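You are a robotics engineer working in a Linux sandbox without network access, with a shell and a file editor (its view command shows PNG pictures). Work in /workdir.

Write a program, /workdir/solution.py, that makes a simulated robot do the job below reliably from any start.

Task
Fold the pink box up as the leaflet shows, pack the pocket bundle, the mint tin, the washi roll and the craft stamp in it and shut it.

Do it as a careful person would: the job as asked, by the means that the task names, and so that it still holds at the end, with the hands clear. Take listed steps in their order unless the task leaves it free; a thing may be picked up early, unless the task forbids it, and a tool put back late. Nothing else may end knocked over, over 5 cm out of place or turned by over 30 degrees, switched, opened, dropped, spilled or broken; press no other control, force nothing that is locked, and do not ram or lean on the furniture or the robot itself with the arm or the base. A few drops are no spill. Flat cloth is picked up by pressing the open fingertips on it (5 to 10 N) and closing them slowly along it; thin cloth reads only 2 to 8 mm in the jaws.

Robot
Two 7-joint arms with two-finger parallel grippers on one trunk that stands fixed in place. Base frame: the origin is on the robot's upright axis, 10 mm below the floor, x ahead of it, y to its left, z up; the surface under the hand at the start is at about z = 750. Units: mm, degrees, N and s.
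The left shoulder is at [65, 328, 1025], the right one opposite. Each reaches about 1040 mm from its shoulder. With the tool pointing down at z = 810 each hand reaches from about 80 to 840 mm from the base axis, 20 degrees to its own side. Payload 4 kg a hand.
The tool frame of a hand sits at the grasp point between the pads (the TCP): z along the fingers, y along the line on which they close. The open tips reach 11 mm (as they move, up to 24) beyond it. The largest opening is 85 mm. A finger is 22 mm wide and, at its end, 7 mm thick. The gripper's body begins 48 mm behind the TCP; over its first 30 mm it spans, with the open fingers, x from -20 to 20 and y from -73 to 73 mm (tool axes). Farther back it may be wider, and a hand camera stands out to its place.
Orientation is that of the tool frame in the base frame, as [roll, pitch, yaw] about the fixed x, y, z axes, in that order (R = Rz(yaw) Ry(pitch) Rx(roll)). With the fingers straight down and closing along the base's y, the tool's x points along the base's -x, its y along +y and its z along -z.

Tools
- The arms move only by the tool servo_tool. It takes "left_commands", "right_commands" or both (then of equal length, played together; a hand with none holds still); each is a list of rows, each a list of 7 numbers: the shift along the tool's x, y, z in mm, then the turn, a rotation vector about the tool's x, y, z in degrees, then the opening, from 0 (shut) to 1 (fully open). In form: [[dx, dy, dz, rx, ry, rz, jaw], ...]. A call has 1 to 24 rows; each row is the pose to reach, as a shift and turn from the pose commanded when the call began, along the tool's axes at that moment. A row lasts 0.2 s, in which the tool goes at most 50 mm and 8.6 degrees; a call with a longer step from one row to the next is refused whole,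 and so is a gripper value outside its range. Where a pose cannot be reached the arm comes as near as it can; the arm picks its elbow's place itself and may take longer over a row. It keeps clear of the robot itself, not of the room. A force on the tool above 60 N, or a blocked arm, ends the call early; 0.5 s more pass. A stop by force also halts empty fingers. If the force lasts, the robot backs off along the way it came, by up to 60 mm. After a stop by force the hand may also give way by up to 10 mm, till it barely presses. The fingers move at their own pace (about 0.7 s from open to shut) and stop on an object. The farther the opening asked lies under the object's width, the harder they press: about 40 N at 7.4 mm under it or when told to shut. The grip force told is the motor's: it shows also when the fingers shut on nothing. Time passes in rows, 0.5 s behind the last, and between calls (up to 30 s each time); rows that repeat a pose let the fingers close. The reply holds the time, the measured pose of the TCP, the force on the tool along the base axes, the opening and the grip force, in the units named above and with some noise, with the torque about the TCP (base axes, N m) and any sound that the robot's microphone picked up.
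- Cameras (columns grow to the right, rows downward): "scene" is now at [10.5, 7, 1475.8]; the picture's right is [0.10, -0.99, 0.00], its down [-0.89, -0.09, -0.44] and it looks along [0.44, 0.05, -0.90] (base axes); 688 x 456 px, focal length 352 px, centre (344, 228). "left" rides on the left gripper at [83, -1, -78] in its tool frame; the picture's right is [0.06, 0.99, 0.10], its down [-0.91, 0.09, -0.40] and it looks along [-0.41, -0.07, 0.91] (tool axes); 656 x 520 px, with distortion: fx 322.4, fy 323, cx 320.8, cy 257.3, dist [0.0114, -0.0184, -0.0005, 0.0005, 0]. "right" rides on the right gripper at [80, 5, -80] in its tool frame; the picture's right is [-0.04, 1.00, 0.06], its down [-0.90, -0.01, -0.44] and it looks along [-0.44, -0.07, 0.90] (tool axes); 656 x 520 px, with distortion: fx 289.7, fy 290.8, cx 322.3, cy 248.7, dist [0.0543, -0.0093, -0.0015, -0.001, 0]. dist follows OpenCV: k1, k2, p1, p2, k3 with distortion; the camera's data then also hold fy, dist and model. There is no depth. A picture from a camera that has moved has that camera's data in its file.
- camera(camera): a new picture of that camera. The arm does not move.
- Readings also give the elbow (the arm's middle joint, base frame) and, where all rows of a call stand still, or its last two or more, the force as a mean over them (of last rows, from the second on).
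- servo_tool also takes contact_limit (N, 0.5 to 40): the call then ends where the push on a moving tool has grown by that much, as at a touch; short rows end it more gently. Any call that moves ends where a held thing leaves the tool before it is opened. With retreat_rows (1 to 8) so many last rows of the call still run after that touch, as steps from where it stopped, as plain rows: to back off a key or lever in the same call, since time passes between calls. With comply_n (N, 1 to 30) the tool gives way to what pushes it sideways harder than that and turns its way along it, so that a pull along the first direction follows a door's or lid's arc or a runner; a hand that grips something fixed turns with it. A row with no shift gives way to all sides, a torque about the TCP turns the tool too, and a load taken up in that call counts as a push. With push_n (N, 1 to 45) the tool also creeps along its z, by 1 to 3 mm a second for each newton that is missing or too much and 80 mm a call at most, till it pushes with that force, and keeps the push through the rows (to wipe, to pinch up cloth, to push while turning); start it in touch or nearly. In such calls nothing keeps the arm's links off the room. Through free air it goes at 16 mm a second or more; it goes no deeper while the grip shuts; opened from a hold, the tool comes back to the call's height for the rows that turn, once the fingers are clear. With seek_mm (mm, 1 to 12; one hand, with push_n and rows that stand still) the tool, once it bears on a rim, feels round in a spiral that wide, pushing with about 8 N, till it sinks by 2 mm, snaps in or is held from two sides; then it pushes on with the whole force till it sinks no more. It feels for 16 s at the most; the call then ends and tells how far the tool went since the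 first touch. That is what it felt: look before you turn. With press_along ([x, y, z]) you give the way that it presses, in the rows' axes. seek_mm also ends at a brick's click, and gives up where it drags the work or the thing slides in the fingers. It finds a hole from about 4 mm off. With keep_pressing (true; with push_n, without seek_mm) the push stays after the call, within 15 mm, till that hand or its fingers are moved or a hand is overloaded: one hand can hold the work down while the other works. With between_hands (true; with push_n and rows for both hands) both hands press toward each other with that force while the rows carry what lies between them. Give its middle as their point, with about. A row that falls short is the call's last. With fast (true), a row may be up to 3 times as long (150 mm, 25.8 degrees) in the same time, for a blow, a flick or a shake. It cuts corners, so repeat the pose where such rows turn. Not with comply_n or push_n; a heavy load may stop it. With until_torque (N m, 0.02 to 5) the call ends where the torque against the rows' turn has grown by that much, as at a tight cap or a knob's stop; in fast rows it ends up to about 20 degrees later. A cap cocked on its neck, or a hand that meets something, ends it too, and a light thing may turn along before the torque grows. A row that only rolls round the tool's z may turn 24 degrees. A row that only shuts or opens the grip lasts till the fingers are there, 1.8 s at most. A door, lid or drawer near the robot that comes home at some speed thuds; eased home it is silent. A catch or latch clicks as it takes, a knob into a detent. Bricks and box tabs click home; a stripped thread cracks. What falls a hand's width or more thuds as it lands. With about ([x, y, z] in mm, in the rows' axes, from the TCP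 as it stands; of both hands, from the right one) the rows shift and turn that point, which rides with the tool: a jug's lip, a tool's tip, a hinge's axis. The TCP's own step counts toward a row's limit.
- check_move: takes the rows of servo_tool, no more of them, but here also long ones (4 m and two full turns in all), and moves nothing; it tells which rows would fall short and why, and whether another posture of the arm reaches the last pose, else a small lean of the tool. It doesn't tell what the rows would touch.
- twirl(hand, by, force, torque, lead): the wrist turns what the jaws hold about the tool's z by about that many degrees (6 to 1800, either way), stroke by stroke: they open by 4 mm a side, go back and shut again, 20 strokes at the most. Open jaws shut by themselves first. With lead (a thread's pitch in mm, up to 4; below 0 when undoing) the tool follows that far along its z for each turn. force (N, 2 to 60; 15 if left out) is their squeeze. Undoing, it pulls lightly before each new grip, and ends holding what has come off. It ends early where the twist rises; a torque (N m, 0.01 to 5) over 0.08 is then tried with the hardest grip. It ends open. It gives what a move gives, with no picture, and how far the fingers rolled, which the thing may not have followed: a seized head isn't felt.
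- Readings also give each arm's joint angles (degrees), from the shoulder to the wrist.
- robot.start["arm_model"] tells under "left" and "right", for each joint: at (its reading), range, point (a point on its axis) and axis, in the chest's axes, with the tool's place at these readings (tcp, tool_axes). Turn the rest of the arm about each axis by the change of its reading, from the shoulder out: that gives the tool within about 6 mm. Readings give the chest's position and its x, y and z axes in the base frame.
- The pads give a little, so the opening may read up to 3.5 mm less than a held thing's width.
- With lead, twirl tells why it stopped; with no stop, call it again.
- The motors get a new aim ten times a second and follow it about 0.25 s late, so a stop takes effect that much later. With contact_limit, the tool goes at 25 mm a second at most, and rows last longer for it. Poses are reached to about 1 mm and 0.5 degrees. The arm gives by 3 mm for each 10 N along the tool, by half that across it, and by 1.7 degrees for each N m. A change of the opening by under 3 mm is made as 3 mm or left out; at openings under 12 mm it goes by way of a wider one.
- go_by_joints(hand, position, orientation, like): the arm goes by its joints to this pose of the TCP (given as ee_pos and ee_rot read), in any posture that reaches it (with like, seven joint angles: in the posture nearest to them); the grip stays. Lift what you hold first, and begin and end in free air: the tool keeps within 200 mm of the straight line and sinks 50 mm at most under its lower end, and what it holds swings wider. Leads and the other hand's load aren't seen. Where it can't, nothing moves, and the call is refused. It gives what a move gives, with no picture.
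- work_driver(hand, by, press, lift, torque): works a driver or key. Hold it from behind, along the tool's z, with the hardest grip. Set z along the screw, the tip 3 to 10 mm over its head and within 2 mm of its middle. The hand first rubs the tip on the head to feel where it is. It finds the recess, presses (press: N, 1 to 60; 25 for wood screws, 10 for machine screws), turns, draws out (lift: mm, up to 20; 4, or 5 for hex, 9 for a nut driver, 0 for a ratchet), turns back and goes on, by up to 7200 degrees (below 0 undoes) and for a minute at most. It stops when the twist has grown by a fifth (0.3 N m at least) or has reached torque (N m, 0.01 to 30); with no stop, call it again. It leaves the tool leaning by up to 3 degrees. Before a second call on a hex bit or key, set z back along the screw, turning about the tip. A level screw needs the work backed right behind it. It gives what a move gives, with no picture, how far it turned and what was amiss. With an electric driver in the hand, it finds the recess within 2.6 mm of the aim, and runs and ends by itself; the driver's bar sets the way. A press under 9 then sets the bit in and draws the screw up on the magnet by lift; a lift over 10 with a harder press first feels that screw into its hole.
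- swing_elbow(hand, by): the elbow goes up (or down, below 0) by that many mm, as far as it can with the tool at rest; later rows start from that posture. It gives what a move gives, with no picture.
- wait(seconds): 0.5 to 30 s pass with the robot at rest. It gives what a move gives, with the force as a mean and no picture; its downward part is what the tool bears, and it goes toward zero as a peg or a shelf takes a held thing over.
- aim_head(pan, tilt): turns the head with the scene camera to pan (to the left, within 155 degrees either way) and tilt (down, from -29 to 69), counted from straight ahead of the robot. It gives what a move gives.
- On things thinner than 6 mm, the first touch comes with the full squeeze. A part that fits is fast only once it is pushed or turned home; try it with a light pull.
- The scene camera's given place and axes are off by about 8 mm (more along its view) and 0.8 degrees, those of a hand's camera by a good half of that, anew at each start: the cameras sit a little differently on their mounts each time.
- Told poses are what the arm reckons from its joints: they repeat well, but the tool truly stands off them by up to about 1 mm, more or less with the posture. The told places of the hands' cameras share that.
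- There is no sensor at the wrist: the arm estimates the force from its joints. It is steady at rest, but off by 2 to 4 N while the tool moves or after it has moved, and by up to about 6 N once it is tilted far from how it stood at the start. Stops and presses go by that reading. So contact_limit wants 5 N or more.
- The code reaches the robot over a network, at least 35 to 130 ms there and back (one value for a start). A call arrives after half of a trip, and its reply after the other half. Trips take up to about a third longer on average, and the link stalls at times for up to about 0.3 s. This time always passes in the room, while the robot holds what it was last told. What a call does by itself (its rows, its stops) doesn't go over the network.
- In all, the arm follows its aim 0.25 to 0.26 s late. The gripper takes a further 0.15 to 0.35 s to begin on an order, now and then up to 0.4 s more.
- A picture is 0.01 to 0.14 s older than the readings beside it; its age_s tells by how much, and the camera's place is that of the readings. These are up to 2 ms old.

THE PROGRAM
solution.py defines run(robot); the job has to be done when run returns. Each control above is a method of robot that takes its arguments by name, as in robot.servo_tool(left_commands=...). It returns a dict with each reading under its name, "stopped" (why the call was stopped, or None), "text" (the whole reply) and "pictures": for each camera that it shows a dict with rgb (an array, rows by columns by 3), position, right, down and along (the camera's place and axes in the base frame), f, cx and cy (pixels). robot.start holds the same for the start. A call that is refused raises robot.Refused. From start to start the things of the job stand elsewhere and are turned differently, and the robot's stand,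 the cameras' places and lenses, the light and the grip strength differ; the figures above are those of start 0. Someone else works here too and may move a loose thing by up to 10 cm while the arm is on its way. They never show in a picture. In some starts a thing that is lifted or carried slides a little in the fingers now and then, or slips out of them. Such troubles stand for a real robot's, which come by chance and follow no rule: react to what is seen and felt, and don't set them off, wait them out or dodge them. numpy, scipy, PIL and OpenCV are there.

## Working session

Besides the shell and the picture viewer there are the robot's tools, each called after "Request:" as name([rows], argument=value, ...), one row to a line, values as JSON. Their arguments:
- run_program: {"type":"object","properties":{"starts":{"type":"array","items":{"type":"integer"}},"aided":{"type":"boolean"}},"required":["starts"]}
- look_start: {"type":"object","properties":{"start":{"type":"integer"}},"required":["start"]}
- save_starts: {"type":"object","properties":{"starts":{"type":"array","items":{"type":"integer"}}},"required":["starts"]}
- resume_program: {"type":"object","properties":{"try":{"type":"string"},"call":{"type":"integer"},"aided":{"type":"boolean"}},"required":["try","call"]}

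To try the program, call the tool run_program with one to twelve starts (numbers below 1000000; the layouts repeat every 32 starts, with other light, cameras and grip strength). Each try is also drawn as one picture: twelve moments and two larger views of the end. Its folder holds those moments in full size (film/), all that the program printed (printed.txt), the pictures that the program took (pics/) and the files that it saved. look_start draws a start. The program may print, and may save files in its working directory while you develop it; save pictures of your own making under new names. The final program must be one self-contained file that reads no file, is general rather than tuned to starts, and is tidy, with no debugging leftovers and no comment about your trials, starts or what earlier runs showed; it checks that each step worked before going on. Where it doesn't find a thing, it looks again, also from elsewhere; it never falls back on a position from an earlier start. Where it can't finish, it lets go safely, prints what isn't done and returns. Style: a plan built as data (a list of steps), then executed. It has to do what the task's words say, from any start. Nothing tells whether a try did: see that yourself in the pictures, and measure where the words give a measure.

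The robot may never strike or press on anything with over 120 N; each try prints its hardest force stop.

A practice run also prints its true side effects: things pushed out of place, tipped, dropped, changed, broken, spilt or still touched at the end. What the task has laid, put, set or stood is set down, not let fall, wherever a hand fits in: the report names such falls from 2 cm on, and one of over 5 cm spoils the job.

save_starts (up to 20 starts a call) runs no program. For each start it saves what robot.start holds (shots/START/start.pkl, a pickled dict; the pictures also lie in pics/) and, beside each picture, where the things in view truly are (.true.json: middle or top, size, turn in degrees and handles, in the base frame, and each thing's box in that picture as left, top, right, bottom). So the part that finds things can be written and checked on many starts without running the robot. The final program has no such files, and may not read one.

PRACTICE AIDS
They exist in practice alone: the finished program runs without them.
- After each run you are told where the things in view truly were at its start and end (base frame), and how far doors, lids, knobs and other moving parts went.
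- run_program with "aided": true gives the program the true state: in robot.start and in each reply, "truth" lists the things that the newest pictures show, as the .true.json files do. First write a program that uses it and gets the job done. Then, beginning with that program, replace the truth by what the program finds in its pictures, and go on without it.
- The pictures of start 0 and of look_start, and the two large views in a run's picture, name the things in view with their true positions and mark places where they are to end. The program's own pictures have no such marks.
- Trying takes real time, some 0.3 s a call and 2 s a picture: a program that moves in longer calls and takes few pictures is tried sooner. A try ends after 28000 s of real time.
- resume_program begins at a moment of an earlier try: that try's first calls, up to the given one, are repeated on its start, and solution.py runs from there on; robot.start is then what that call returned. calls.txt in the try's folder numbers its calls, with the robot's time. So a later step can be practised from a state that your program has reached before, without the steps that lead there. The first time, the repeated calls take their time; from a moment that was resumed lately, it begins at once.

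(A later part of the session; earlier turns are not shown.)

Request:
run_program(starts=[181,183,186,156,157,158,159,160,161,162], aided=true)

```text
start 181: the program ran to its end; ended at 1083 s after 534 calls; force stops 0; side effects: none; picture: runs/074_start181/film.png
truly, at the start (base frame, mm): pink box middle [416.0, -172.0, 747.0], turned 177.0 degrees; pocket bundle middle [392.0, 211.0, 755.0], turned 126.0 degrees; pink box inside top [416.0, -174.0, 749.0], turned 177.0 degrees; mint tin middle [368.0, 126.0, 757.0], turned 10.0 degrees; washi roll middle [523.0, 84.0, 755.0], turned 19.0 degrees; craft stamp middle [487.0, 272.0, 756.0], turned 93.0 degrees; pink box front wall middle [421.0, -71.0, 747.0], turned to -0.0 degrees (shut 90.0, open 0.0); pink box left side middle [522.0, -177.0, 747.0], turned to -0.0 degrees (shut 90.0, open 0.0); pink box wall top middle [423.0, -43.0, 747.0], turned to -0.0 degrees (shut 90.0, open 0.0); pink box left front ear middle [527.0, -75.0, 747.0], turned to -0.0 degrees (shut 90.0, open 0.0); pink box inner wall middle [424.0, -15.0, 747.0], turned to 0.0 degrees (shut 90.0, open 0.0); pink box right side middle [310.0, -167.0, 747.0], turned to -0.0 degrees (shut 90.0, open 0.0); pink box back wall middle [411.0, -273.0, 747.0], turned to -0.0 degrees (shut 90.0, open 0.0); pink box right front ear middle [315.0, -64.0, 747.0], turned to -0.0 degrees (shut 90.0, open 0.0); pink box left back ear middle [517.0, -278.0, 747.0], turned to 0.0 degrees (shut 90.0, open 0.0); pink box right back ear middle [305.0, -267.0, 747.0], turned to 0.0 degrees (shut 90.0, open 0.0)
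truly, at the end (base frame, mm): pink box inside top [401.0, -85.0, 749.0], turned -178.0 degrees; pink box wall top middle [398.0, -10.0, 796.0], turned to 90.6 degrees (shut 90.0, open 0.0); pink box front wall middle [398.0, -7.0, 772.0], turned to 89.4 degrees (shut 90.0, open 0.0); pink box lid flap middle [398.0, -18.0, 777.0], turned to 87.2 degrees (shut 90.0, open 0.0); pink box inner wall middle [398.0, -14.0, 772.0], turned to 88.5 degrees (shut 90.0, open 0.0); pink box back wall middle [404.0, -161.0, 772.0], turned to 87.4 degrees (shut 90.0, open 0.0); pink box lid middle [401.0, -91.0, 797.0], turned to 92.4 degrees (shut 90.0, open 0.0); pink box right lid wing middle [326.0, -90.0, 778.0], turned to 96.8 degrees (shut 90.0, open 0.0); pink box right side middle [319.0, -87.0, 772.0], turned to 89.7 degrees (shut 90.0, open 0.0); pink box left side middle [482.0, -80.0, 772.0], turned to 89.7 degrees (shut 90.0, open 0.0); leaflet middle [774.0, -195.0, 879.0], turned -104.0 degrees
truly, parts that move: pink box front wall turns from 90 (shut) to 0 (open) degrees: -0 at the start, -0.1 to 91.5 on the way, 89.4 at the end; pink box left side turns from 90 (shut) to 0 (open) degrees: -0 at the start, -0 to 143.9 on the way, 89.7 at the end; pink box wall top turns from 90 (shut) to 0 (open) degrees: -0 at the start, -0.1 to 94 on the way, 90.6 at the end; pink box left front ear turns from 90 (shut) to 0 (open) degrees: -0 at the start, -21.6 to 157.5 on the way, 89.6 at the end; pink box inner wall turns from 90 (shut) to 0 (open) degrees: 0 at the start, 0 to 122.8 on the way, 88.5 at the end; pink box right side turns from 90 (shut) to 0 (open) degrees: -0 at the start, -0 to 143.7 on the way, 89.7 at the end; pink box back wall turns from 90 (shut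) to 0 (open) degrees: -0 at the start, -0.1 to 90.5 on the way, 87.4 at the end; pink box right front ear turns from 90 (shut) to 0 (open) degrees: -0 at the start, -21.2 to 159.4 on the way, 89.6 at the end

start 183: the program ran to its end; ended at 1190 s after 589 calls; force stops 0; side effects: swap stamp was dropped, not set down; craft stamp was let fall 5 cm into its place; picture: runs/074_start183/film.png
truly, at the start (base frame, mm): pink box middle [499.0, -379.0, 743.0], turned -162.0 degrees; pocket bundle middle [468.0, 99.0, 751.0], turned 156.0 degrees; pink box inside top [499.0, -380.0, 745.0], turned -162.0 degrees; mint tin middle [560.0, 24.0, 751.0], turned 3.0 degrees; washi roll middle [503.0, 164.0, 751.0], turned 44.0 degrees; craft stamp middle [393.0, 8.0, 752.0], turned 122.0 degrees; pink box back wall middle [529.0, -475.0, 743.0], turned to -0.0 degrees (shut 90.0, open 0.0); pink box right side middle [397.0, -411.0, 743.0], turned to -0.0 degrees (shut 90.0, open 0.0); pink box front wall middle [468.0, -282.0, 743.0], turned to -0.0 degrees (shut 90.0, open 0.0); pink box left side middle [600.0, -347.0, 743.0], turned to -0.0 degrees (shut 90.0, open 0.0); pink box wall top middle [460.0, -256.0, 743.0], turned to -0.0 degrees (shut 90.0, open 0.0); pink box right back ear middle [428.0, -507.0, 743.0], turned to 0.0 degrees (shut 90.0, open 0.0); pink box right front ear middle [367.0, -313.0, 743.0], turned to -0.0 degrees (shut 90.0, open 0.0); pink box left back ear middle [630.0, -443.0, 743.0], turned to 0.0 degrees (shut 90.0, open 0.0); pink box left front ear middle [569.0, -249.0, 743.0], turned to -0.0 degrees (shut 90.0, open 0.0); pink box inner wall middle [451.0, -230.0, 743.0], turned to 0.0 degrees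 (shut 90.0, open 0.0)
truly, at the end (base frame, mm): pink box middle [454.0, -135.0, 743.0], turned 179.0 degrees; pink box wall top middle [456.0, -62.0, 792.0], turned to 90.8 degrees (shut 90.0, open 0.0); pink box front wall middle [456.0, -58.0, 768.0], turned to 89.4 degrees (shut 90.0, open 0.0); pink box lid flap middle [455.0, -70.0, 773.0], turned to 87.3 degrees (shut 90.0, open 0.0); pink box inner wall middle [455.0, -65.0, 768.0], turned to 88.3 degrees (shut 90.0, open 0.0); pink box back wall middle [453.0, -213.0, 768.0], turned to 87.4 degrees (shut 90.0, open 0.0); pink box left back ear middle [507.0, -209.0, 768.0], turned to 89.4 degrees (shut 90.0, open 0.0); pink box lid middle [454.0, -142.0, 792.0], turned to 92.3 degrees (shut 90.0, open 0.0); pink box right lid wing middle [377.0, -138.0, 774.0], turned to 90.0 degrees (shut 90.0, open 0.0); pink box right side middle [373.0, -134.0, 768.0], turned to 89.6 degrees (shut 90.0, open 0.0); pink box left lid wing middle [529.0, -140.0, 774.0], turned to 96.2 degrees (shut 90.0, open 0.0); pink box left side middle [536.0, -136.0, 768.0], turned to 89.7 degrees (shut 90.0, open 0.0); leaflet middle [821.0, -221.0, 874.0], turned -105.0 degrees
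truly, parts that move: pink box back wall turns from 90 (shut) to 0 (open) degrees: -0 at the start, -0.1 to 90.5 on the way, 87.4 at the end; pink box right side turns from 90 (shut) to 0 (open) degrees: -0 at the start, -0 to 144.6 on the way, 89.6 at the end; pink box front wall turns from 90 (shut) to 0 (open) degrees: -0 at the start, -0.1 to 91.9 on the way, 89.4 at the end; pink box left side turns from 90 (shut) to 0 (open) degrees: -0 at the start, -0 to 142.7 on the way, 89.7 at the end; pink box wall top turns from 90 (shut) to 0 (open) degrees: -0 at the start, -0.1 to 94.1 on the way, 90.8 at the end; pink box right back ear turns from 90 (shut) to 0 (open) degrees: 0 at the start, -23.5 to 158.5 on the way, 89.8 at the end; pink box right front ear turns from 90 (shut) to 0 (open) degrees: -0 at the start, -23.5 to 160.9 on the way, 89.6 at the end; pink box left back ear turns from 90 (shut) to 0 (open) degrees: 0 at the start, -18.5 to 158.5 on the way, 89.4 at the end

start 186: the program ran to its end; ended at 1230 s after 607 calls; force stops 0; side effects: none; picture: runs/074_start186/film.png
truly, at the start (base frame, mm): pink box middle [468.0, -2.0, 750.0], turned -162.0 degrees; pocket bundle middle [533.0, 327.0, 758.0], turned -67.0 degrees; pink box inside top [468.0, -3.0, 752.0], turned -162.0 degrees; mint tin middle [485.0, 252.0, 759.0], turned 30.0 degrees; washi roll middle [436.0, 322.0, 758.0], turned -16.0 degrees; craft stamp middle [429.0, 230.0, 759.0], turned 91.0 degrees; pink box right side middle [367.0, -34.0, 750.0], turned to -0.0 degrees (shut 90.0, open 0.0); pink box right back ear middle [398.0, -130.0, 750.0], turned to 0.0 degrees (shut 90.0, open 0.0); pink box right front ear middle [335.0, 63.0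, 750.0], turned to -0.0 degrees (shut 90.0, open 0.0); pink box back wall middle [499.0, -98.0, 750.0], turned to -0.0 degrees (shut 90.0, open 0.0); pink box front wall middle [437.0, 95.0, 750.0], turned to -0.0 degrees (shut 90.0, open 0.0); pink box wall top middle [428.0, 121.0, 750.0], turned to -0.0 degrees (shut 90.0, open 0.0); pink box right lid wing middle [438.0, -222.0, 750.0], turned to 0.0 degrees (shut 90.0, open 0.0); pink box inner wall middle [420.0, 147.0, 750.0], turned to 0.0 degrees (shut 90.0, open 0.0); pink box left side middle [569.0, 31.0, 750.0], turned to -0.0 degrees (shut 90.0, open 0.0); pink box lid middle [528.0, -189.0, 750.0], turned to 0.0 degrees (shut 90.0, open 0.0)
truly, at the end (base frame, mm): pink box middle [451.0, 20.0, 750.0], turned -174.0 degrees; pink box inside top [452.0, 18.0, 752.0], turned -174.0 degrees; pink box wall top middle [444.0, 93.0, 799.0], turned to 90.6 degrees (shut 90.0, open 0.0); pink box front wall middle [444.0, 96.0, 775.0], turned to 89.4 degrees (shut 90.0, open 0.0); pink box lid flap middle [445.0, 85.0, 780.0], turned to 87.3 degrees (shut 90.0, open 0.0); pink box inner wall middle [444.0, 89.0, 775.0], turned to 88.6 degrees (shut 90.0, open 0.0); pink box back wall middle [459.0, -57.0, 775.0], turned to 87.4 degrees (shut 90.0, open 0.0); pink box left back ear middle [513.0, -48.0, 775.0], turned to 89.4 degrees (shut 90.0, open 0.0); pink box lid middle [452.0, 13.0, 800.0], turned to 92.3 degrees (shut 90.0, open 0.0); pink box right lid wing middle [375.0, 8.0, 781.0], turned to 90.5 degrees (shut 90.0, open 0.0); pink box right side middle [370.0, 12.0, 775.0], turned to 89.7 degrees (shut 90.0, open 0.0); pink box left lid wing middle [526.0, 24.0, 781.0], turned to 97.1 degrees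 (shut 90.0, open 0.0); pink box left side middle [533.0, 28.0, 775.0], turned to 89.6 degrees (shut 90.0, open 0.0); leaflet middle [825.0, 60.0, 882.0], turned -98.0 degrees
truly, parts that move: pink box right side turns from 90 (shut) to 0 (open) degrees: -0 at the start, -0 to 144 on the way, 89.7 at the end; pink box right back ear turns from 90 (shut) to 0 (open) degrees: 0 at the start, -21.9 to 159.2 on the way, 89.7 at the end; pink box right front ear turns from 90 (shut) to 0 (open) degrees: -0 at the start, -21.9 to 158.3 on the way, 90 at the end; pink box back wall turns from 90 (shut) to 0 (open) degrees: -0 at the start, -0.1 to 90.5 on the way, 87.4 at the end; pink box front wall turns from 90 (shut) to 0 (open) degrees: -0 at the start, -0.1 to 92.1 on the way, 89.4 at the end; pink box wall top turns from 90 (shut) to 0 (open) degrees: -0 at the start, -0.1 to 93.9 on the way, 90.6 at the end; pink box right lid wing turns from 90 (shut) to 0 (open) degrees: 0 at the start, 0 to 165.1 on the way, 90.5 at the end; pink box inner wall turns from 90 (shut) to 0 (open) degrees: 0 at the start, 0 to 123.9 on the way, 88.6 at the end

start 156: the program ran to its end; ended at 1121 s after 564 calls; force stops 0; side effects: swap tape was dropped, not set down; washi roll was let fall 5 cm into its place; picture: runs/074_start156/film.png
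truly, at the start (base frame, mm): pink box middle [444.0, -238.0, 739.0], turned 172.0 degrees; pocket bundle middle [332.0, 21.0, 747.0], turned -80.0 degrees; pink box inside top [443.0, -239.0, 741.0], turned 172.0 degrees; mint tin middle [496.0, 53.0, 748.0], turned -20.0 degrees; washi roll middle [330.0, 184.0, 746.0], turned 4.0 degrees; craft stamp middle [473.0, 130.0, 748.0], turned 65.0 degrees; pink box left side middle [549.0, -252.0, 739.0], turned to -0.0 degrees (shut 90.0, open 0.0); leaflet middle [717.0, -195.0, 870.0], turned -95.0 degrees; pink box front wall middle [457.0, -137.0, 739.0], turned to -0.0 degrees (shut 90.0, open 0.0); pink box left front ear middle [562.0, -151.0, 739.0], turned to -0.0 degrees (shut 90.0, open 0.0); pink box wall top middle [461.0, -110.0, 739.0], turned to -0.0 degrees (shut 90.0, open 0.0); pink box back wall middle [430.0, -338.0, 739.0], turned to -0.0 degrees (shut 90.0, open 0.0); pink box left back ear middle [535.0, -352.0, 739.0], turned to 0.0 degrees (shut 90.0, open 0.0); pink box inner wall middle [465.0, -83.0, 739.0], turned to 0.0 degrees (shut 90.0, open 0.0); pink box right side middle [338.0, -223.0, 739.0], turned to -0.0 degrees (shut 90.0, open 0.0); pink box right front ear middle [352.0, -122.0, 739.0], turned to -0.0 degrees (shut 90.0, open 0.0)
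truly, at the end (base frame, mm): pink box middle [378.0, -130.0, 739.0], turned -177.0 degrees; pink box inside top [379.0, -131.0, 741.0], turned -177.0 degrees; pink box wall top middle [375.0, -56.0, 788.0], turned to 91.1 degrees (shut 90.0, open 0.0); pink box front wall middle [375.0, -53.0, 764.0], turned to 89.4 degrees (shut 90.0, open 0.0); pink box lid flap middle [376.0, -65.0, 769.0], turned to 87.5 degrees (shut 90.0, open 0.0); pink box back wall middle [382.0, -207.0, 764.0], turned to 87.4 degrees (shut 90.0, open 0.0); pink box lid middle [379.0, -137.0, 789.0], turned to 92.1 degrees (shut 90.0, open 0.0); pink box right lid wing middle [303.0, -137.0, 770.0], turned to 94.9 degrees (shut 90.0, open 0.0); pink box right side middle [297.0, -133.0, 764.0], turned to 89.7 degrees (shut 90.0, open 0.0); pink box left lid wing middle [456.0, -130.0, 770.0], turned to 89.8 degrees (shut 90.0, open 0.0); pink box left side middle [460.0, -126.0, 764.0], turned to 89.7 degrees (shut 90.0, open 0.0); leaflet middle [717.0, -195.0, 870.0], turned -95.0 degrees
truly, parts that move: pink box left side turns from 90 (shut) to 0 (open) degrees: -0 at the start, -0 to 144.6 on the way, 89.7 at the end; pink box front wall turns from 90 (shut) to 0 (open) degrees: -0 at the start, -0.1 to 93.2 on the way, 89.4 at the end; pink box left front ear turns from 90 (shut) to 0 (open) degrees: -0 at the start, -23.6 to 166.6 on the way, 89.6 at the end; pink box wall top turns from 90 (shut) to 0 (open) degrees: -0 at the start, -0 to 94.4 on the way, 91.1 at the end; pink box back wall turns from 90 (shut) to 0 (open) degrees: -0 at the start, -0.1 to 90.5 on the way, 87.4 at the end; pink box left back ear turns from 90 (shut) to 0 (open) degrees: 0 at the start, -23.6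 to 159 on the way, 89.8 at the end; pink box inner wall turns from 90 (shut) to 0 (open) degrees: 0 at the start, 0 to 121.9 on the way, 88.1 at the end; pink box right side turns from 90 (shut) to 0 (open) degrees: -0 at the start, -0 to 144.4 on the way, 89.7 at the end

start 157: the program ran to its end; ended at 1077 s after 553 calls; force stops 0; side effects: none; picture: runs/074_start157/film.png
truly, at the start (base frame, mm): pink box middle [482.0, -221.0, 751.0], turned -172.0 degrees; pocket bundle middle [516.0, 86.0, 758.0], turned 132.0 degrees; pink box inside top [483.0, -222.0, 752.0], turned -172.0 degrees; mint tin middle [391.0, 212.0, 758.0], turned 4.0 degrees; washi roll middle [413.0, 89.0, 758.0], turned -27.0 degrees; craft stamp middle [468.0, 205.0, 759.0], turned 113.0 degrees; pink box front wall middle [469.0, -120.0, 751.0], turned to -0.0 degrees (shut 90.0, open 0.0); pink box left side middle [588.0, -207.0, 751.0], turned to -0.0 degrees (shut 90.0, open 0.0); pink box left front ear middle [574.0, -105.0, 751.0], turned to -0.0 degrees (shut 90.0, open 0.0); pink box wall top middle [465.0, -93.0, 751.0], turned to -0.0 degrees (shut 90.0, open 0.0); pink box inner wall middle [462.0, -66.0, 751.0], turned to 0.0 degrees (shut 90.0, open 0.0); pink box back wall middle [496.0, -321.0, 751.0], turned to -0.0 degrees (shut 90.0, open 0.0); pink box right side middle [377.0, -235.0, 751.0], turned to -0.0 degrees (shut 90.0, open 0.0); pink box right front ear middle [364.0, -133.0, 751.0], turned to -0.0 degrees (shut 90.0, open 0.0); pink box left back ear middle [601.0, -307.0, 751.0], turned to 0.0 degrees (shut 90.0, open 0.0); pink box right back ear middle [391.0, -335.0, 751.0], turned to 0.0 degrees (shut 90.0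, open 0.0)
truly, at the end (base frame, mm): pink box inside top [460.0, -84.0, 752.0], turned -176.0 degrees; craft stamp middle [565.0, 175.0, 763.0], turned -19.0 degrees; pink box wall top middle [454.0, -9.0, 800.0], turned to 91.7 degrees (shut 90.0, open 0.0); pink box front wall middle [454.0, -6.0, 775.0], turned to 89.4 degrees (shut 90.0, open 0.0); pink box lid flap middle [455.0, -17.0, 781.0], turned to 87.5 degrees (shut 90.0, open 0.0); pink box back wall middle [466.0, -160.0, 775.0], turned to 87.4 degrees (shut 90.0, open 0.0); pink box left back ear middle [519.0, -151.0, 775.0], turned to 89.5 degrees (shut 90.0, open 0.0); pink box lid middle [460.0, -89.0, 800.0], turned to 92.1 degrees (shut 90.0, open 0.0); pink box right lid wing middle [383.0, -92.0, 782.0], turned to 90.4 degrees (shut 90.0, open 0.0); pink box right side middle [378.0, -89.0, 775.0], turned to 89.7 degrees (shut 90.0, open 0.0); pink box left lid wing middle [534.0, -80.0, 782.0], turned to 96.8 degrees (shut 90.0, open 0.0); pink box left side middle [541.0, -76.0, 775.0], turned to 89.7 degrees (shut 90.0, open 0.0); leaflet middle [858.0, -186.0, 882.0], turned -91.0 degrees
truly, parts that move: pink box front wall turns from 90 (shut) to 0 (open) degrees: -0 at the start, -0.1 to 92.4 on the way, 89.4 at the end; pink box left side turns from 90 (shut) to 0 (open) degrees: -0 at the start, -0 to 143.2 on the way, 89.7 at the end; pink box left front ear turns from 90 (shut) to 0 (open) degrees: -0 at the start, -19.8 to 158.8 on the way, 89.6 at the end; pink box wall top turns from 90 (shut) to 0 (open) degrees: -0 at the start, -0.1 to 94.3 on the way, 91.7 at the end; pink box inner wall turns from 90 (shut) to 0 (open) degrees: 0 at the start, 0 to 122 on the way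, 87.4 at the end; pink box back wall turns from 90 (shut) to 0 (open) degrees: -0 at the start, -0.1 to 90.6 on the way, 87.4 at the end; pink box right side turns from 90 (shut) to 0 (open) degrees: -0 at the start, -0 to 144.8 on the way, 89.7 at the end; pink box right front ear turns from 90 (shut) to 0 (open) degrees: -0 at the start, -24.1 to 159.3 on the way, 89.6 at the end

start 158: the program ran to its end; ended at 1148 s after 569 calls; force stops 0; side effects: none; picture: runs/074_start158/film.png
truly, at the start (base frame, mm): pink box middle [578.0, -211.0, 740.0], turned -153.0 degrees; pocket bundle middle [505.0, 184.0, 748.0], turned 38.0 degrees; pink box inside top [579.0, -212.0, 741.0], turned -153.0 degrees; mint tin middle [582.0, 112.0, 749.0], turned -16.0 degrees; washi roll middle [627.0, 223.0, 747.0], turned -1.0 degrees; craft stamp middle [485.0, 97.0, 748.0], turned -39.0 degrees; pink box right side middle [483.0, -258.0, 740.0], turned to -0.0 degrees (shut 90.0, open 0.0); pink box right front ear middle [438.0, -167.0, 740.0], turned to -0.0 degrees (shut 90.0, open 0.0); pink box front wall middle [533.0, -120.0, 740.0], turned to -0.0 degrees (shut 90.0, open 0.0); pink box wall top middle [520.0, -95.0, 740.0], turned to -0.0 degrees (shut 90.0, open 0.0); pink box right back ear middle [529.0, -348.0, 740.0], turned to 0.0 degrees (shut 90.0, open 0.0); pink box inner wall middle [508.0, -71.0, 740.0], turned to 0.0 degrees (shut 90.0, open 0.0); pink box back wall middle [624.0, -301.0, 740.0], turned to -0.0 degrees (shut 90.0, open 0.0); pink box left side middle [673.0, -163.0, 740.0], turned to -0.0 degrees (shut 90.0, open 0.0); pink box left front ear middle [627.0, -71.0, 740.0], turned to -0.0 degrees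 (shut 90.0, open 0.0); pink box left back ear middle [718.0, -253.0, 740.0], turned to 0.0 degrees (shut 90.0, open 0.0)
truly, at the end (base frame, mm): pink box middle [506.0, -52.0, 740.0], turned -176.0 degrees; pink box inside top [506.0, -54.0, 741.0], turned -176.0 degrees; pink box wall top middle [501.0, 22.0, 789.0], turned to 90.6 degrees (shut 90.0, open 0.0); pink box front wall middle [500.0, 25.0, 765.0], turned to 89.4 degrees (shut 90.0, open 0.0); pink box lid flap middle [501.0, 13.0, 769.0], turned to 87.2 degrees (shut 90.0, open 0.0); pink box back wall middle [512.0, -129.0, 765.0], turned to 87.4 degrees (shut 90.0, open 0.0); pink box left back ear middle [566.0, -121.0, 765.0], turned to 89.4 degrees (shut 90.0, open 0.0); pink box lid middle [507.0, -59.0, 789.0], turned to 92.4 degrees (shut 90.0, open 0.0); pink box right lid wing middle [430.0, -62.0, 770.0], turned to 90.1 degrees (shut 90.0, open 0.0); pink box right side middle [425.0, -58.0, 765.0], turned to 89.7 degrees (shut 90.0, open 0.0); pink box left lid wing middle [581.0, -50.0, 771.0], turned to 96.8 degrees (shut 90.0, open 0.0); pink box left side middle [588.0, -46.0, 765.0], turned to 89.7 degrees (shut 90.0, open 0.0); leaflet middle [879.0, -112.0, 871.0], turned -73.0 degrees
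truly, parts that move: pink box right side turns from 90 (shut) to 0 (open) degrees: -0 at the start, -0 to 143.6 on the way, 89.7 at the end; pink box right front ear turns from 90 (shut) to 0 (open) degrees: -0 at the start, -20.8 to 158.5 on the way, 89.6 at the end; pink box front wall turns from 90 (shut) to 0 (open) degrees: -0 at the start, -0.1 to 91.8 on the way, 89.4 at the end; pink box wall top turns from 90 (shut) to 0 (open) degrees: -0 at the start, -0 to 92.4 on the way, 90.6 at the end; pink box right back ear turns from 90 (shut) to 0 (open) degrees: 0 at the start, -20.8 to 159.6 on the way, 89.7 at the end; pink box inner wall turns from 90 (shut) to 0 (open) degrees: 0 at the start, 0 to 123.7 on the way, 88.6 at the end; pink box back wall turns from 90 (shut) to 0 (open) degrees: -0 at the start, -0.1 to 90.5 on the way, 87.4 at the end; pink box left side turns from 90 (shut) to 0 (open) degrees: -0 at the start, -0 to 142.9 on the way, 89.7 at the end

start 159: the program ran to its end; ended at 1076 s after 550 calls; force stops 0; side effects: none; picture: runs/074_start159/film.png
truly, at the start (base frame, mm): pink box middle [349.0, -284.0, 737.0], turned 172.0 degrees; pocket bundle middle [387.0, 167.0, 745.0], turned -78.0 degrees; pink box inside top [348.0, -286.0, 738.0], turned 172.0 degrees; mint tin middle [512.0, 138.0, 745.0], turned -20.0 degrees; washi roll middle [343.0, 52.0, 744.0], turned -23.0 degrees; craft stamp middle [512.0, 33.0, 745.0], turned 29.0 degrees; leaflet middle [720.0, -244.0, 868.0], turned -97.0 degrees; pink box left side middle [454.0, -299.0, 737.0], turned to -0.0 degrees (shut 90.0, open 0.0); pink box left front ear middle [468.0, -197.0, 737.0], turned to -0.0 degrees (shut 90.0, open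 0.0); pink box left back ear middle [439.0, -398.0, 737.0], turned to 0.0 degrees (shut 90.0, open 0.0); pink box front wall middle [363.0, -184.0, 737.0], turned to -0.0 degrees (shut 90.0, open 0.0); pink box wall top middle [367.0, -156.0, 737.0], turned to -0.0 degrees (shut 90.0, open 0.0); pink box back wall middle [334.0, -384.0, 737.0], turned to -0.0 degrees (shut 90.0, open 0.0); pink box inner wall middle [371.0, -129.0, 737.0], turned to 0.0 degrees (shut 90.0, open 0.0); pink box left lid wing middle [415.0, -496.0, 737.0], turned to 0.0 degrees (shut 90.0, open 0.0); pink box lid middle [321.0, -479.0, 737.0], turned to 0.0 degrees (shut 90.0, open 0.0)
truly, at the end (base frame, mm): pink box middle [404.0, -126.0, 737.0], turned 176.0 degrees; pink box inside top [404.0, -127.0, 738.0], turned 176.0 degrees; pink box wall top middle [409.0, -52.0, 786.0], turned to 90.7 degrees (shut 90.0, open 0.0); pink box front wall middle [410.0, -49.0, 762.0], turned to 89.4 degrees (shut 90.0, open 0.0); pink box lid flap middle [409.0, -60.0, 766.0], turned to 87.2 degrees (shut 90.0, open 0.0); pink box back wall middle [398.0, -203.0, 762.0], turned to 87.4 degrees (shut 90.0, open 0.0); pink box lid middle [403.0, -133.0, 786.0], turned to 92.4 degrees (shut 90.0, open 0.0); pink box right lid wing middle [329.0, -124.0, 768.0], turned to 95.8 degrees (shut 90.0, open 0.0); pink box right side middle [323.0, -120.0, 762.0], turned to 89.7 degrees (shut 90.0, open 0.0); pink box left side middle [485.0, -132.0, 762.0], turned to 89.7 degrees (shut 90.0, open 0.0); leaflet middle [720.0, -244.0, 868.0], turned -97.0 degrees
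truly, parts that move: pink box left side turns from 90 (shut) to 0 (open) degrees: -0 at the start, -0 to 144.1 on the way, 89.7 at the end; pink box left front ear turns from 90 (shut) to 0 (open) degrees: -0 at the start, -22.3 to 157.5 on the way, 89.6 at the end; pink box left back ear turns from 90 (shut) to 0 (open) degrees: 0 at the start, -22.3 to 159.8 on the way, 89.7 at the end; pink box front wall turns from 90 (shut) to 0 (open) degrees: -0 at the start, -0.1 to 92 on the way, 89.4 at the end; pink box wall top turns from 90 (shut) to 0 (open) degrees: -0 at the start, -0 to 94 on the way, 90.7 at the end; pink box back wall turns from 90 (shut) to 0 (open) degrees: -0 at the start, -0.1 to 90.5 on the way, 87.4 at the end; pink box inner wall turns from 90 (shut) to 0 (open) degrees: 0 at the start, 0 to 122.1 on the way, 88.5 at the end; pink box left lid wing turns from 90 (shut) to 0 (open) degrees: 0 at the start, 0 to 164.4 on the way, 89.7 at the end

start 160: the program ran to its end; ended at 1025 s after 517 calls; force stops 0; side effects: washi roll was let fall 5 cm into its place; picture: runs/074_start160/film.png
truly, at the start (base frame, mm): pink box middle [475.0, -96.0, 751.0], turned 148.0 degrees; pocket bundle middle [503.0, 318.0, 758.0], turned -71.0 degrees; pink box inside top [474.0, -98.0, 753.0], turned 148.0 degrees; mint tin middle [367.0, 308.0, 760.0], turned 6.0 degrees; washi roll middle [351.0, 201.0, 759.0], turned -7.0 degrees; craft stamp middle [517.0, 243.0, 760.0], turned 109.0 degrees; pink box right side middle [385.0, -40.0, 751.0], turned to -0.0 degrees (shut 90.0, open 0.0); pink box right front ear middle [440.0, 47.0, 751.0], turned to -0.0 degrees (shut 90.0, open 0.0); pink box right back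 ear middle [332.0, -125.0, 751.0], turned to 0.0 degrees (shut 90.0, open 0.0); pink box front wall middle [529.0, -11.0, 751.0], turned to -0.0 degrees (shut 90.0, open 0.0); pink box back wall middle [421.0, -182.0, 751.0], turned to -0.0 degrees (shut 90.0, open 0.0); pink box wall top middle [544.0, 13.0, 751.0], turned to -0.0 degrees (shut 90.0, open 0.0); pink box inner wall middle [558.0, 36.0, 751.0], turned to 0.0 degrees (shut 90.0, open 0.0); pink box right lid wing middle [287.0, -215.0, 751.0], turned to 0.0 degrees (shut 90.0, open 0.0); pink box left side middle [565.0, -153.0, 751.0], turned to -0.0 degrees (shut 90.0, open 0.0); pink box lid middle [370.0, -263.0, 751.0], turned to -0.0 degrees (shut 90.0, open 0.0)
truly, at the end (base frame, mm): pink box middle [400.0, 16.0, 751.0], turned -174.0 degrees; pink box inside top [401.0, 14.0, 753.0], turned -174.0 degrees; pink box wall top middle [393.0, 89.0, 800.0], turned to 90.8 degrees (shut 90.0, open 0.0); pink box front wall middle [393.0, 92.0, 776.0], turned to 89.4 degrees (shut 90.0, open 0.0); pink box lid flap middle [394.0, 81.0, 782.0], turned to 87.6 degrees (shut 90.0, open 0.0); pink box inner wall middle [393.0, 85.0, 776.0], turned to 88.3 degrees (shut 90.0, open 0.0); pink box back wall middle [408.0, -62.0, 776.0], turned to 87.4 degrees (shut 90.0, open 0.0); pink box lid middle [401.0, 9.0, 801.0], turned to 92.0 degrees (shut 90.0, open 0.0); pink box right lid wing middle [326.0, 4.0, 782.0], turned to 95.7 degrees (shut 90.0, open 0.0); pink box right side middle [319.0, 7.0, 776.0], turned to 89.7 degrees (shut 90.0, open 0.0); pink box left side middle [482.0, 24.0, 776.0], turned to 89.7 degrees (shut 90.0, open 0.0); leaflet middle [743.0, -42.0, 882.0], turned -89.0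 degrees
truly, parts that move: pink box right side turns from 90 (shut) to 0 (open) degrees: -0 at the start, -0 to 142.9 on the way, 89.7 at the end; pink box right front ear turns from 90 (shut) to 0 (open) degrees: -0 at the start, -19 to 160 on the way, 89.6 at the end; pink box right back ear turns from 90 (shut) to 0 (open) degrees: 0 at the start, -18.9 to 159.1 on the way, 89.4 at the end; pink box front wall turns from 90 (shut) to 0 (open) degrees: -0 at the start, -0.1 to 93.3 on the way, 89.4 at the end; pink box back wall turns from 90 (shut) to 0 (open) degrees: -0 at the start, -0.1 to 90.5 on the way, 87.4 at the end; pink box wall top turns from 90 (shut) to 0 (open) degrees: -0 at the start, -0.1 to 94 on the way, 90.8 at the end; pink box inner wall turns from 90 (shut) to 0 (open) degrees: 0 at the start, 0 to 121.2 on the way, 88.3 at the end; pink box right lid wing turns from 90 (shut) to 0 (open) degrees: 0 at the start, 0 to 165.3 on the way, 95.7 at the end

start 161: the program ran to its end; ended at 1037 s after 516 calls; force stops 0; side effects: none; picture: runs/074_start161/film.png
truly, at the start (base frame, mm): pink box middle [500.0, -233.0, 733.0], turned 175.0 degrees; pocket bundle middle [634.0, 112.0, 740.0], turned 150.0 degrees; pink box inside top [500.0, -235.0, 734.0], turned 175.0 degrees; mint tin middle [549.0, 152.0, 742.0], turned -10.0 degrees; washi roll middle [578.0, 209.0, 741.0], turned 1.0 degrees; craft stamp middle [660.0, 173.0, 741.0], turned 116.0 degrees; pink box left back ear middle [597.0, -343.0, 733.0], turned to 0.0 degrees (shut 90.0, open 0.0); pink box back wall middle [491.0, -334.0, 733.0], turned to -0.0 degrees (shut 90.0, open 0.0); pink box left side middle [606.0, -243.0, 733.0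], turned to -0.0 degrees (shut 90.0, open 0.0); pink box left lid wing middle [578.0, -441.0, 733.0], turned to 0.0 degrees (shut 90.0, open 0.0); pink box lid middle [483.0, -430.0, 733.0], turned to 0.0 degrees (shut 90.0, open 0.0); pink box left front ear middle [615.0, -141.0, 733.0], turned to -0.0 degrees (shut 90.0, open 0.0); pink box right back ear middle [386.0, -324.0, 733.0], turned to 0.0 degrees (shut 90.0, open 0.0); pink box front wall middle [509.0, -133.0, 733.0], turned to -0.0 degrees (shut 90.0, open 0.0); pink box right side middle [394.0, -224.0, 733.0], turned to -0.0 degrees (shut 90.0, open 0.0); pink box wall top middle [512.0, -105.0, 733.0], turned to -0.0 degrees (shut 90.0, open 0.0)
truly, at the end (base frame, mm): pink box middle [517.0, -54.0, 733.0], turned 179.0 degrees; pink box inside top [517.0, -55.0, 734.0], turned 179.0 degrees; pink box wall top middle [518.0, 20.0, 782.0], turned to 90.6 degrees (shut 90.0, open 0.0); pink box front wall middle [518.0, 23.0, 758.0], turned to 89.4 degrees (shut 90.0, open 0.0); pink box lid flap middle [518.0, 12.0, 762.0], turned to 87.2 degrees (shut 90.0, open 0.0); pink box inner wall middle [518.0, 16.0, 758.0], turned to 88.5 degrees (shut 90.0, open 0.0); pink box back wall middle [516.0, -131.0, 758.0], turned to 87.4 degrees (shut 90.0, open 0.0); pink box lid middle [517.0, -61.0, 782.0], turned to 92.4 degrees (shut 90.0, open 0.0); pink box right lid wing middle [440.0, -57.0, 763.0], turned to 90.0 degrees (shut 90.0, open 0.0); pink box right side middle [435.0, -53.0, 758.0], turned to 89.7 degrees (shut 90.0, open 0.0); pink box left side middle [599.0, -54.0, 758.0], turned to 89.7 degrees (shut 90.0, open 0.0); leaflet middle [838.0, -196.0, 864.0], turned -80.0 degrees
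truly, parts that move: pink box left back ear turns from 90 (shut) to 0 (open) degrees: 0 at the start, -21.1 to 158.4 on the way, 89.4 at the end; pink box back wall turns from 90 (shut) to 0 (open) degrees: -0 at the start, -0.1 to 90.5 on the way, 87.4 at the end; pink box left side turns from 90 (shut) to 0 (open) degrees: -0 at the start, -0 to 143.7 on the way, 89.7 at the end; pink box left lid wing turns from 90 (shut) to 0 (open) degrees: 0 at the start, 0 to 165.1 on the way, 95.5 at the end; pink box lid turns from 90 (shut) to 0 (open) degrees: 0 at the start, -0.1 to 92.4 on the way, 92.4 at the end; pink box left front ear turns from 90 (shut) to 0 (open) degrees: -0 at the start, -21.2 to 157.4 on the way, 89.6 at the end; pink box right back ear turns from 90 (shut) to 0 (open) degrees: 0 at the start, -25.1 to 158 on the way, 89.5 at the end; pink box front wall turns from 90 (shut) to 0 (open) degrees: -0 at the start, -0.1 to 93 on the way, 89.4 at the end

start 162: the program ran to its end; ended at 1071 s after 536 calls; force stops 0; side effects: washi roll was let fall 4 cm into its place; picture: runs/074_start162/film.png
truly, at the start (base frame, mm): pink box middle [463.0, -190.0, 740.0], turned 171.0 degrees; pocket bundle middle [404.0, 48.0, 747.0], turned -103.0 degrees; pink box inside top [463.0, -192.0, 742.0], turned 171.0 degrees; mint tin middle [572.0, 114.0, 749.0], turned 20.0 degrees; washi roll middle [404.0, 153.0, 748.0], turned -8.0 degrees; craft stamp middle [566.0, 209.0, 749.0], turned 55.0 degrees; pink box back wall middle [446.0, -290.0, 740.0], turned to -0.0 degrees (shut 90.0, open 0.0); pink box left back ear middle [551.0, -306.0, 740.0], turned to 0.0 degrees (shut 90.0, open 0.0); pink box left side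 middle [568.0, -207.0, 740.0], turned to -0.0 degrees (shut 90.0, open 0.0); pink box right back ear middle [342.0, -272.0, 740.0], turned to 0.0 degrees (shut 90.0, open 0.0); pink box lid middle [431.0, -385.0, 740.0], turned to 0.0 degrees (shut 90.0, open 0.0); pink box right side middle [358.0, -173.0, 740.0], turned to -0.0 degrees (shut 90.0, open 0.0); pink box front wall middle [479.0, -90.0, 740.0], turned to -0.0 degrees (shut 90.0, open 0.0); pink box left lid wing middle [525.0, -403.0, 740.0], turned to 0.0 degrees (shut 90.0, open 0.0); pink box left front ear middle [584.0, -106.0, 740.0], turned to -0.0 degrees (shut 90.0, open 0.0); pink box wall top middle [484.0, -63.0, 740.0], turned to -0.0 degrees (shut 90.0, open 0.0)
truly, at the end (base frame, mm): pink box middle [456.0, -90.0, 740.0], turned -177.0 degrees; pink box inside top [456.0, -92.0, 742.0], turned -177.0 degrees; pink box wall top middle [452.0, -16.0, 789.0], turned to 90.6 degrees (shut 90.0, open 0.0); pink box front wall middle [452.0, -13.0, 765.0], turned to 89.4 degrees (shut 90.0, open 0.0); pink box lid flap middle [453.0, -25.0, 771.0], turned to 87.5 degrees (shut 90.0, open 0.0); pink box inner wall middle [453.0, -20.0, 765.0], turned to 88.6 degrees (shut 90.0, open 0.0); pink box back wall middle [460.0, -167.0, 765.0], turned to 87.4 degrees (shut 90.0, open 0.0); pink box left back ear middle [514.0, -161.0, 765.0], turned to 89.4 degrees (shut 90.0, open 0.0); pink box lid middle [456.0, -97.0, 790.0], turned to 92.0 degrees (shut 90.0, open 0.0); pink box right lid wing middle [379.0, -97.0, 771.0], turned to 90.1 degrees (shut 90.0, open 0.0); pink box right side middle [374.0, -94.0, 765.0], turned to 89.7 degrees (shut 90.0, open 0.0); pink box left lid wing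 middle [531.0, -90.0, 771.0], turned to 95.1 degrees (shut 90.0, open 0.0); pink box left side middle [538.0, -86.0, 765.0], turned to 89.7 degrees (shut 90.0, open 0.0); leaflet middle [863.0, -176.0, 871.0], turned -93.0 degrees
truly, parts that move: pink box back wall turns from 90 (shut) to 0 (open) degrees: -0 at the start, -0.1 to 90.5 on the way, 87.4 at the end; pink box left back ear turns from 90 (shut) to 0 (open) degrees: 0 at the start, -20.7 to 158 on the way, 89.4 at the end; pink box left side turns from 90 (shut) to 0 (open) degrees: -0 at the start, -0 to 143.6 on the way, 89.7 at the end; pink box right back ear turns from 90 (shut) to 0 (open) degrees: 0 at the start, -22.8 to 159.4 on the way, 89.5 at the end; pink box lid turns from 90 (shut) to 0 (open) degrees: 0 at the start, -0.1 to 92 on the way, 92 at the end; pink box right side turns from 90 (shut) to 0 (open) degrees: -0 at the start, -0 to 144.3 on the way, 89.7 at the end; pink box front wall turns from 90 (shut) to 0 (open) degrees: -0 at the start, -0.1 to 93 on the way, 89.4 at the end; pink box left lid wing turns from 90 (shut) to 0 (open) degrees: 0 at the start, 0 to 164.8 on the way, 95.1 at the end
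```

```bash
cd /workdir && for s in 183 156 160 162 157; do dev/L -f 74.$s | grep -v "lid print\|NOTE.*thud" ; done | cut -c1-120 | awk '/^---/||/^2[23]:/' 
```

```text
--- 074_start183
22: TRUE washi roll [46,304,9] yaw 44 tilt 0
22:   grip cost 0 w46 gap66 pitch0 fits1 [46,303,7] y [1.00,-0.00,0.00]
22: DROP washi roll row 13 at [23,61,95]
22: 3D #427 roll s48 [24,93,24] tilt89/90 e[0,-1,-1] 23s
22: TRUE washi roll [24,94,24] yaw 1 tilt 90
22:   grip cost 39 w47 gap62 pitch-8 fits0 [24,93,21] y [1.00,0.01,-0.06]
22:   #434 NOTE stopped in row 4 (left hand): the held thing left the tool; 
22: pack washi roll a move was stopped (stopped in row 4 (left hand): the held thing left the tool; the commanded pose i
22: 3D #449 roll s112 [-74,300,10] tilt0/0 e[-0,-1,0] 6s
22: TRUE washi roll [-74,301,9] yaw -136 tilt 0
22:   grip cost 0 w47 gap67 pitch0 fits1 [-74,300,7] y [1.00,0.06,0.00]
22: TRUE washi roll [32,-37,12] yaw -136 tilt 0
23: TRUE craft stamp [-63,148,10] yaw 122 tilt 0
23:   grip cost 5 w28 gap48 pitch0 fits1 [-64,149,7] y [-0.83,-0.56,0.00]
23: DROP craft stamp row 14 at [-46,44,96]
23: 3D #485 stamp s57 [-50,55,20] tilt75/90 e[-1,2,3] 11s
23: TRUE craft stamp [-49,52,17] yaw 177 tilt 90
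23:   grip cost 126 w19 gap28 pitch-8 fits0 [-50,55,20] y [-0.07,-0.91,-0.42]
23: 3D #499 stamp s57 [-50,56,17] tilt90/90 e[-0,1,-0] 9s
23: TRUE craft stamp [-49,54,17] yaw 176 tilt 90
23:   grip cost 158 w20 gap29 pitch0 fits1 [-50,56,17] y [-0.07,-0.98,-0.17]
23: TRUE craft stamp [-49,54,17] yaw 176 tilt 90
23:   grip cost 193 w30 gap39 pitch0 fits1 [-51,56,12] y [-0.00,-0.98,-0.17]
23: not there: 508
23: 3D #518 stamp s53 [-49,57,19] tilt73/90 e[-0,3,2] 8s
23: TRUE craft stamp [-49,54,17] yaw 176 tilt 90
23:   grip cost 131 w20 gap29 pitch-8 fits0 [-49,57,19] y [-0.06,-0.89,-0.46]
23: TRUE craft stamp [-49,55,17] yaw 176 tilt 90
23:   grip cost 198 w54 gap63 pitch0 fits0 [-50,57,12] y [0.98,-0.00,-0.17]
23: not there: 527
23: 3D #537 stamp s52 [-50,57,17] tilt90/90 e[-1,2,-1] 7s
23: TRUE craft stamp [-49,55,17] yaw 176 tilt 90
23:   grip cost 165 w19 gap28 pitch0 fits1 [-50,57,17] y [-0.07,-0.98,-0.17]
23: TRUE craft stamp [-49,55,17] yaw 176 tilt 90
23:   grip cost 199 w54 gap63 pitch0 fits0 [-50,57,12] y [0.98,-0.00,-0.17]
23: not there: 546
23: 3D #556 stamp s55 [-50,57,17] tilt90/90 e[-1,1,-1] 8s
23: TRUE craft stamp [-49,55,17] yaw 176 tilt 90
23:   grip cost 164 w19 gap28 pitch0 fits1 [-50,57,17] y [-0.06,-0.98,-0.17]
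23: pack craft stamp the craft stamp isn't in its place
23: GAVE UP craft stamp
--- 074_start156
22: TRUE washi roll [-36,317,9] yaw 1 tilt 0
22:   grip cost 0 w40 gap60 pitch0 fits1 [-35,316,7] y [1.00,-0.05,0.00]
22: DROP washi roll row 20 at [27,-38,95]
22: 3D #453 roll s147 [35,-38,12] tilt0/0 e[1,-0,-0] 8s
22: TRUE washi roll [34,-38,12] yaw 7 tilt 0
22:   grip cost 34 w42 gap51 pitch16 fits1 [35,-38,12] y [-0.86,-0.49,-0.17]
22: TRUE washi roll [37,-38,12] yaw 166 tilt 0
23: TRUE craft stamp [104,256,11] yaw 62 tilt 0
23:   grip cost 1 w30 gap50 pitch0 fits1 [104,255,7] y [0.88,-0.48,0.00]
23: DROP craft stamp row 16 at [-24,-16,96]
23: 3D #490 stamp s105 [-20,-56,29] tilt58/121 e[1,-2,-1] 15s
23: TRUE craft stamp [-21,-55,30] yaw -87 tilt 121
23:   grip cost 35 w27 gap47 pitch0 fits0 [-21,-46,26] y [1.00,0.04,0.00]
23: 3D #515 stamp s104 [38,202,10] tilt0/138 e[-0,2,-16] 5s
23: TRUE craft stamp [38,200,26] yaw 91 tilt 138
23:   grip cost 0 w27 gap47 pitch0 fits1 [38,202,7] y [1.00,0.07,0.00]
23: 3D #537 stamp s135 [-35,-37,13] tilt0/180 e[1,1,-1] 7s
23: TRUE craft stamp [-36,-38,14] yaw 91 tilt 180
--- 074_start160
22: TRUE washi roll [-33,190,10] yaw -13 tilt 0
22:   grip cost 0 w46 gap66 pitch0 fits1 [-34,190,7] y [1.00,0.07,0.00]
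22: DROP washi roll row 13 at [21,-16,94]
22: 3D #439 roll s99 [29,3,29] tilt0/0 e[0,-1,-1] 18s
22: TRUE washi roll [29,4,30] yaw -4 tilt 0
22:   grip cost 12 w46 gap63 pitch0 fits1 [29,3,29] y [0.53,-0.83,-0.17]
22: TRUE washi roll [32,-37,13] yaw 54 tilt 0
23: TRUE craft stamp [142,202,11] yaw 102 tilt 0
23:   grip cost 0 w30 gap50 pitch0 fits1 [143,203,7] y [0.98,0.19,0.00]
23: DROP craft stamp row 5 at [95,135,62]
23: 3D #475 stamp s100 [98,146,10] tilt0/0 e[0,0,-1] 18s
23: TRUE craft stamp [98,145,11] yaw 109 tilt 0
23:   grip cost 5 w27 gap47 pitch0 fits1 [98,146,7] y [-0.93,-0.37,0.00]
23: TRUE craft stamp [-40,-38,14] yaw -90 tilt 0
--- 074_start162
22: TRUE washi roll [-42,248,10] yaw -11 tilt 0
22:   grip cost 0 w40 gap60 pitch0 fits1 [-42,248,7] y [1.00,-0.05,0.00]
22: DROP washi roll row 13 at [8,27,95]
22: 3D #435 roll s65 [1,45,23] tilt43/45 e[-1,1,-1] 20s
22: TRUE washi roll [2,44,24] yaw -3 tilt 45
22:   grip cost 102 w41 gap50 pitch24 fits0 [1,45,23] y [0.71,-0.10,0.70]
22:   #437 NOTE left hand out of reach, approached as far as the arm can: row 8 (row 8: the arm would meet the robot's b
22: pack washi roll an arm fell short of its aim
22: 3D #452 roll s64 [2,45,24] tilt47/45 e[0,1,0] 7s
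22: TRUE washi roll [2,44,24] yaw -3 tilt 45
22:   grip cost 106 w42 gap51 pitch24 fits0 [2,45,24] y [0.71,-0.02,0.71]
22:   #454 NOTE left hand out of reach, approached as far as the arm can: row 9 (row 9: the arm would meet the robot's b
22: pack washi roll an arm fell short of its aim
22: GAVE UP washi roll
23: 3D #469 stamp s102 [122,296,9] tilt0/0 e[-0,1,-1] 17s
23: TRUE craft stamp [122,295,11] yaw 52 tilt 0
23:   grip cost 1 w26 gap46 pitch0 fits1 [122,296,7] y [0.76,-0.65,0.00]
23: DROP craft stamp row 14 at [11,49,96]
23: 3D #488 stamp s85 [38,142,10] tilt0/180 e[0,-1,-1] 6s
23: TRUE craft stamp [38,143,11] yaw -120 tilt 180
23:   grip cost 1 w27 gap47 pitch0 fits1 [38,142,7] y [0.86,-0.51,0.00]
23: 3D #510 stamp s105 [-39,-37,13] tilt0/180 e[1,-0,-1] 8s
23: TRUE craft stamp [-40,-36,14] yaw -90 tilt 180
--- 074_start157
22: TRUE washi roll [-39,178,9] yaw -31 tilt 0
22:   grip cost 0 w48 gap68 pitch0 fits1 [-39,179,7] y [1.00,-0.08,0.00]
22: DROP washi roll row 12 at [20,-16,95]
22: 3D #453 roll s117 [30,-2,31] tilt0/0 e[0,0,-1] 24s
22: TRUE washi roll [30,-2,31] yaw -30 tilt 0
22:   grip cost 8 w47 gap56 pitch0 fits1 [30,-2,28] y [0.75,-0.66,0.00]
22: TRUE washi roll [35,-38,12] yaw 17 tilt 0
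23: TRUE craft stamp [25,292,10] yaw 109 tilt 0
23:   grip cost 5 w28 gap48 pitch0 fits1 [26,293,7] y [-0.93,-0.37,0.00]
23: DROP craft stamp row 22 at [-16,31,96]
23: 3D #490 stamp s73 [-20,60,20] tilt75/90 e[-1,4,3] 22s
23: TRUE craft stamp [-20,56,17] yaw -174 tilt 90
23:   grip cost 49 w50 gap62 pitch24 fits0 [-20,60,18] y [1.00,0.04,-0.04]
23:   #501 NOTE stopped in row 11 (left hand): the held thing left the tool; 
23: pack craft stamp a move was stopped (stopped in row 11 (left hand): the held thing left the tool; the commanded pose
23:   #511 NOTE left hand out of reach, approached as far as the arm can: row 13 (row 13: joint 6, 7 at its end (1 is at
23: TRUE craft stamp [123,250,14] yaw -24 tilt 90
23: pack craft stamp an arm fell short of its aim
23: GAVE UP craft stamp
```

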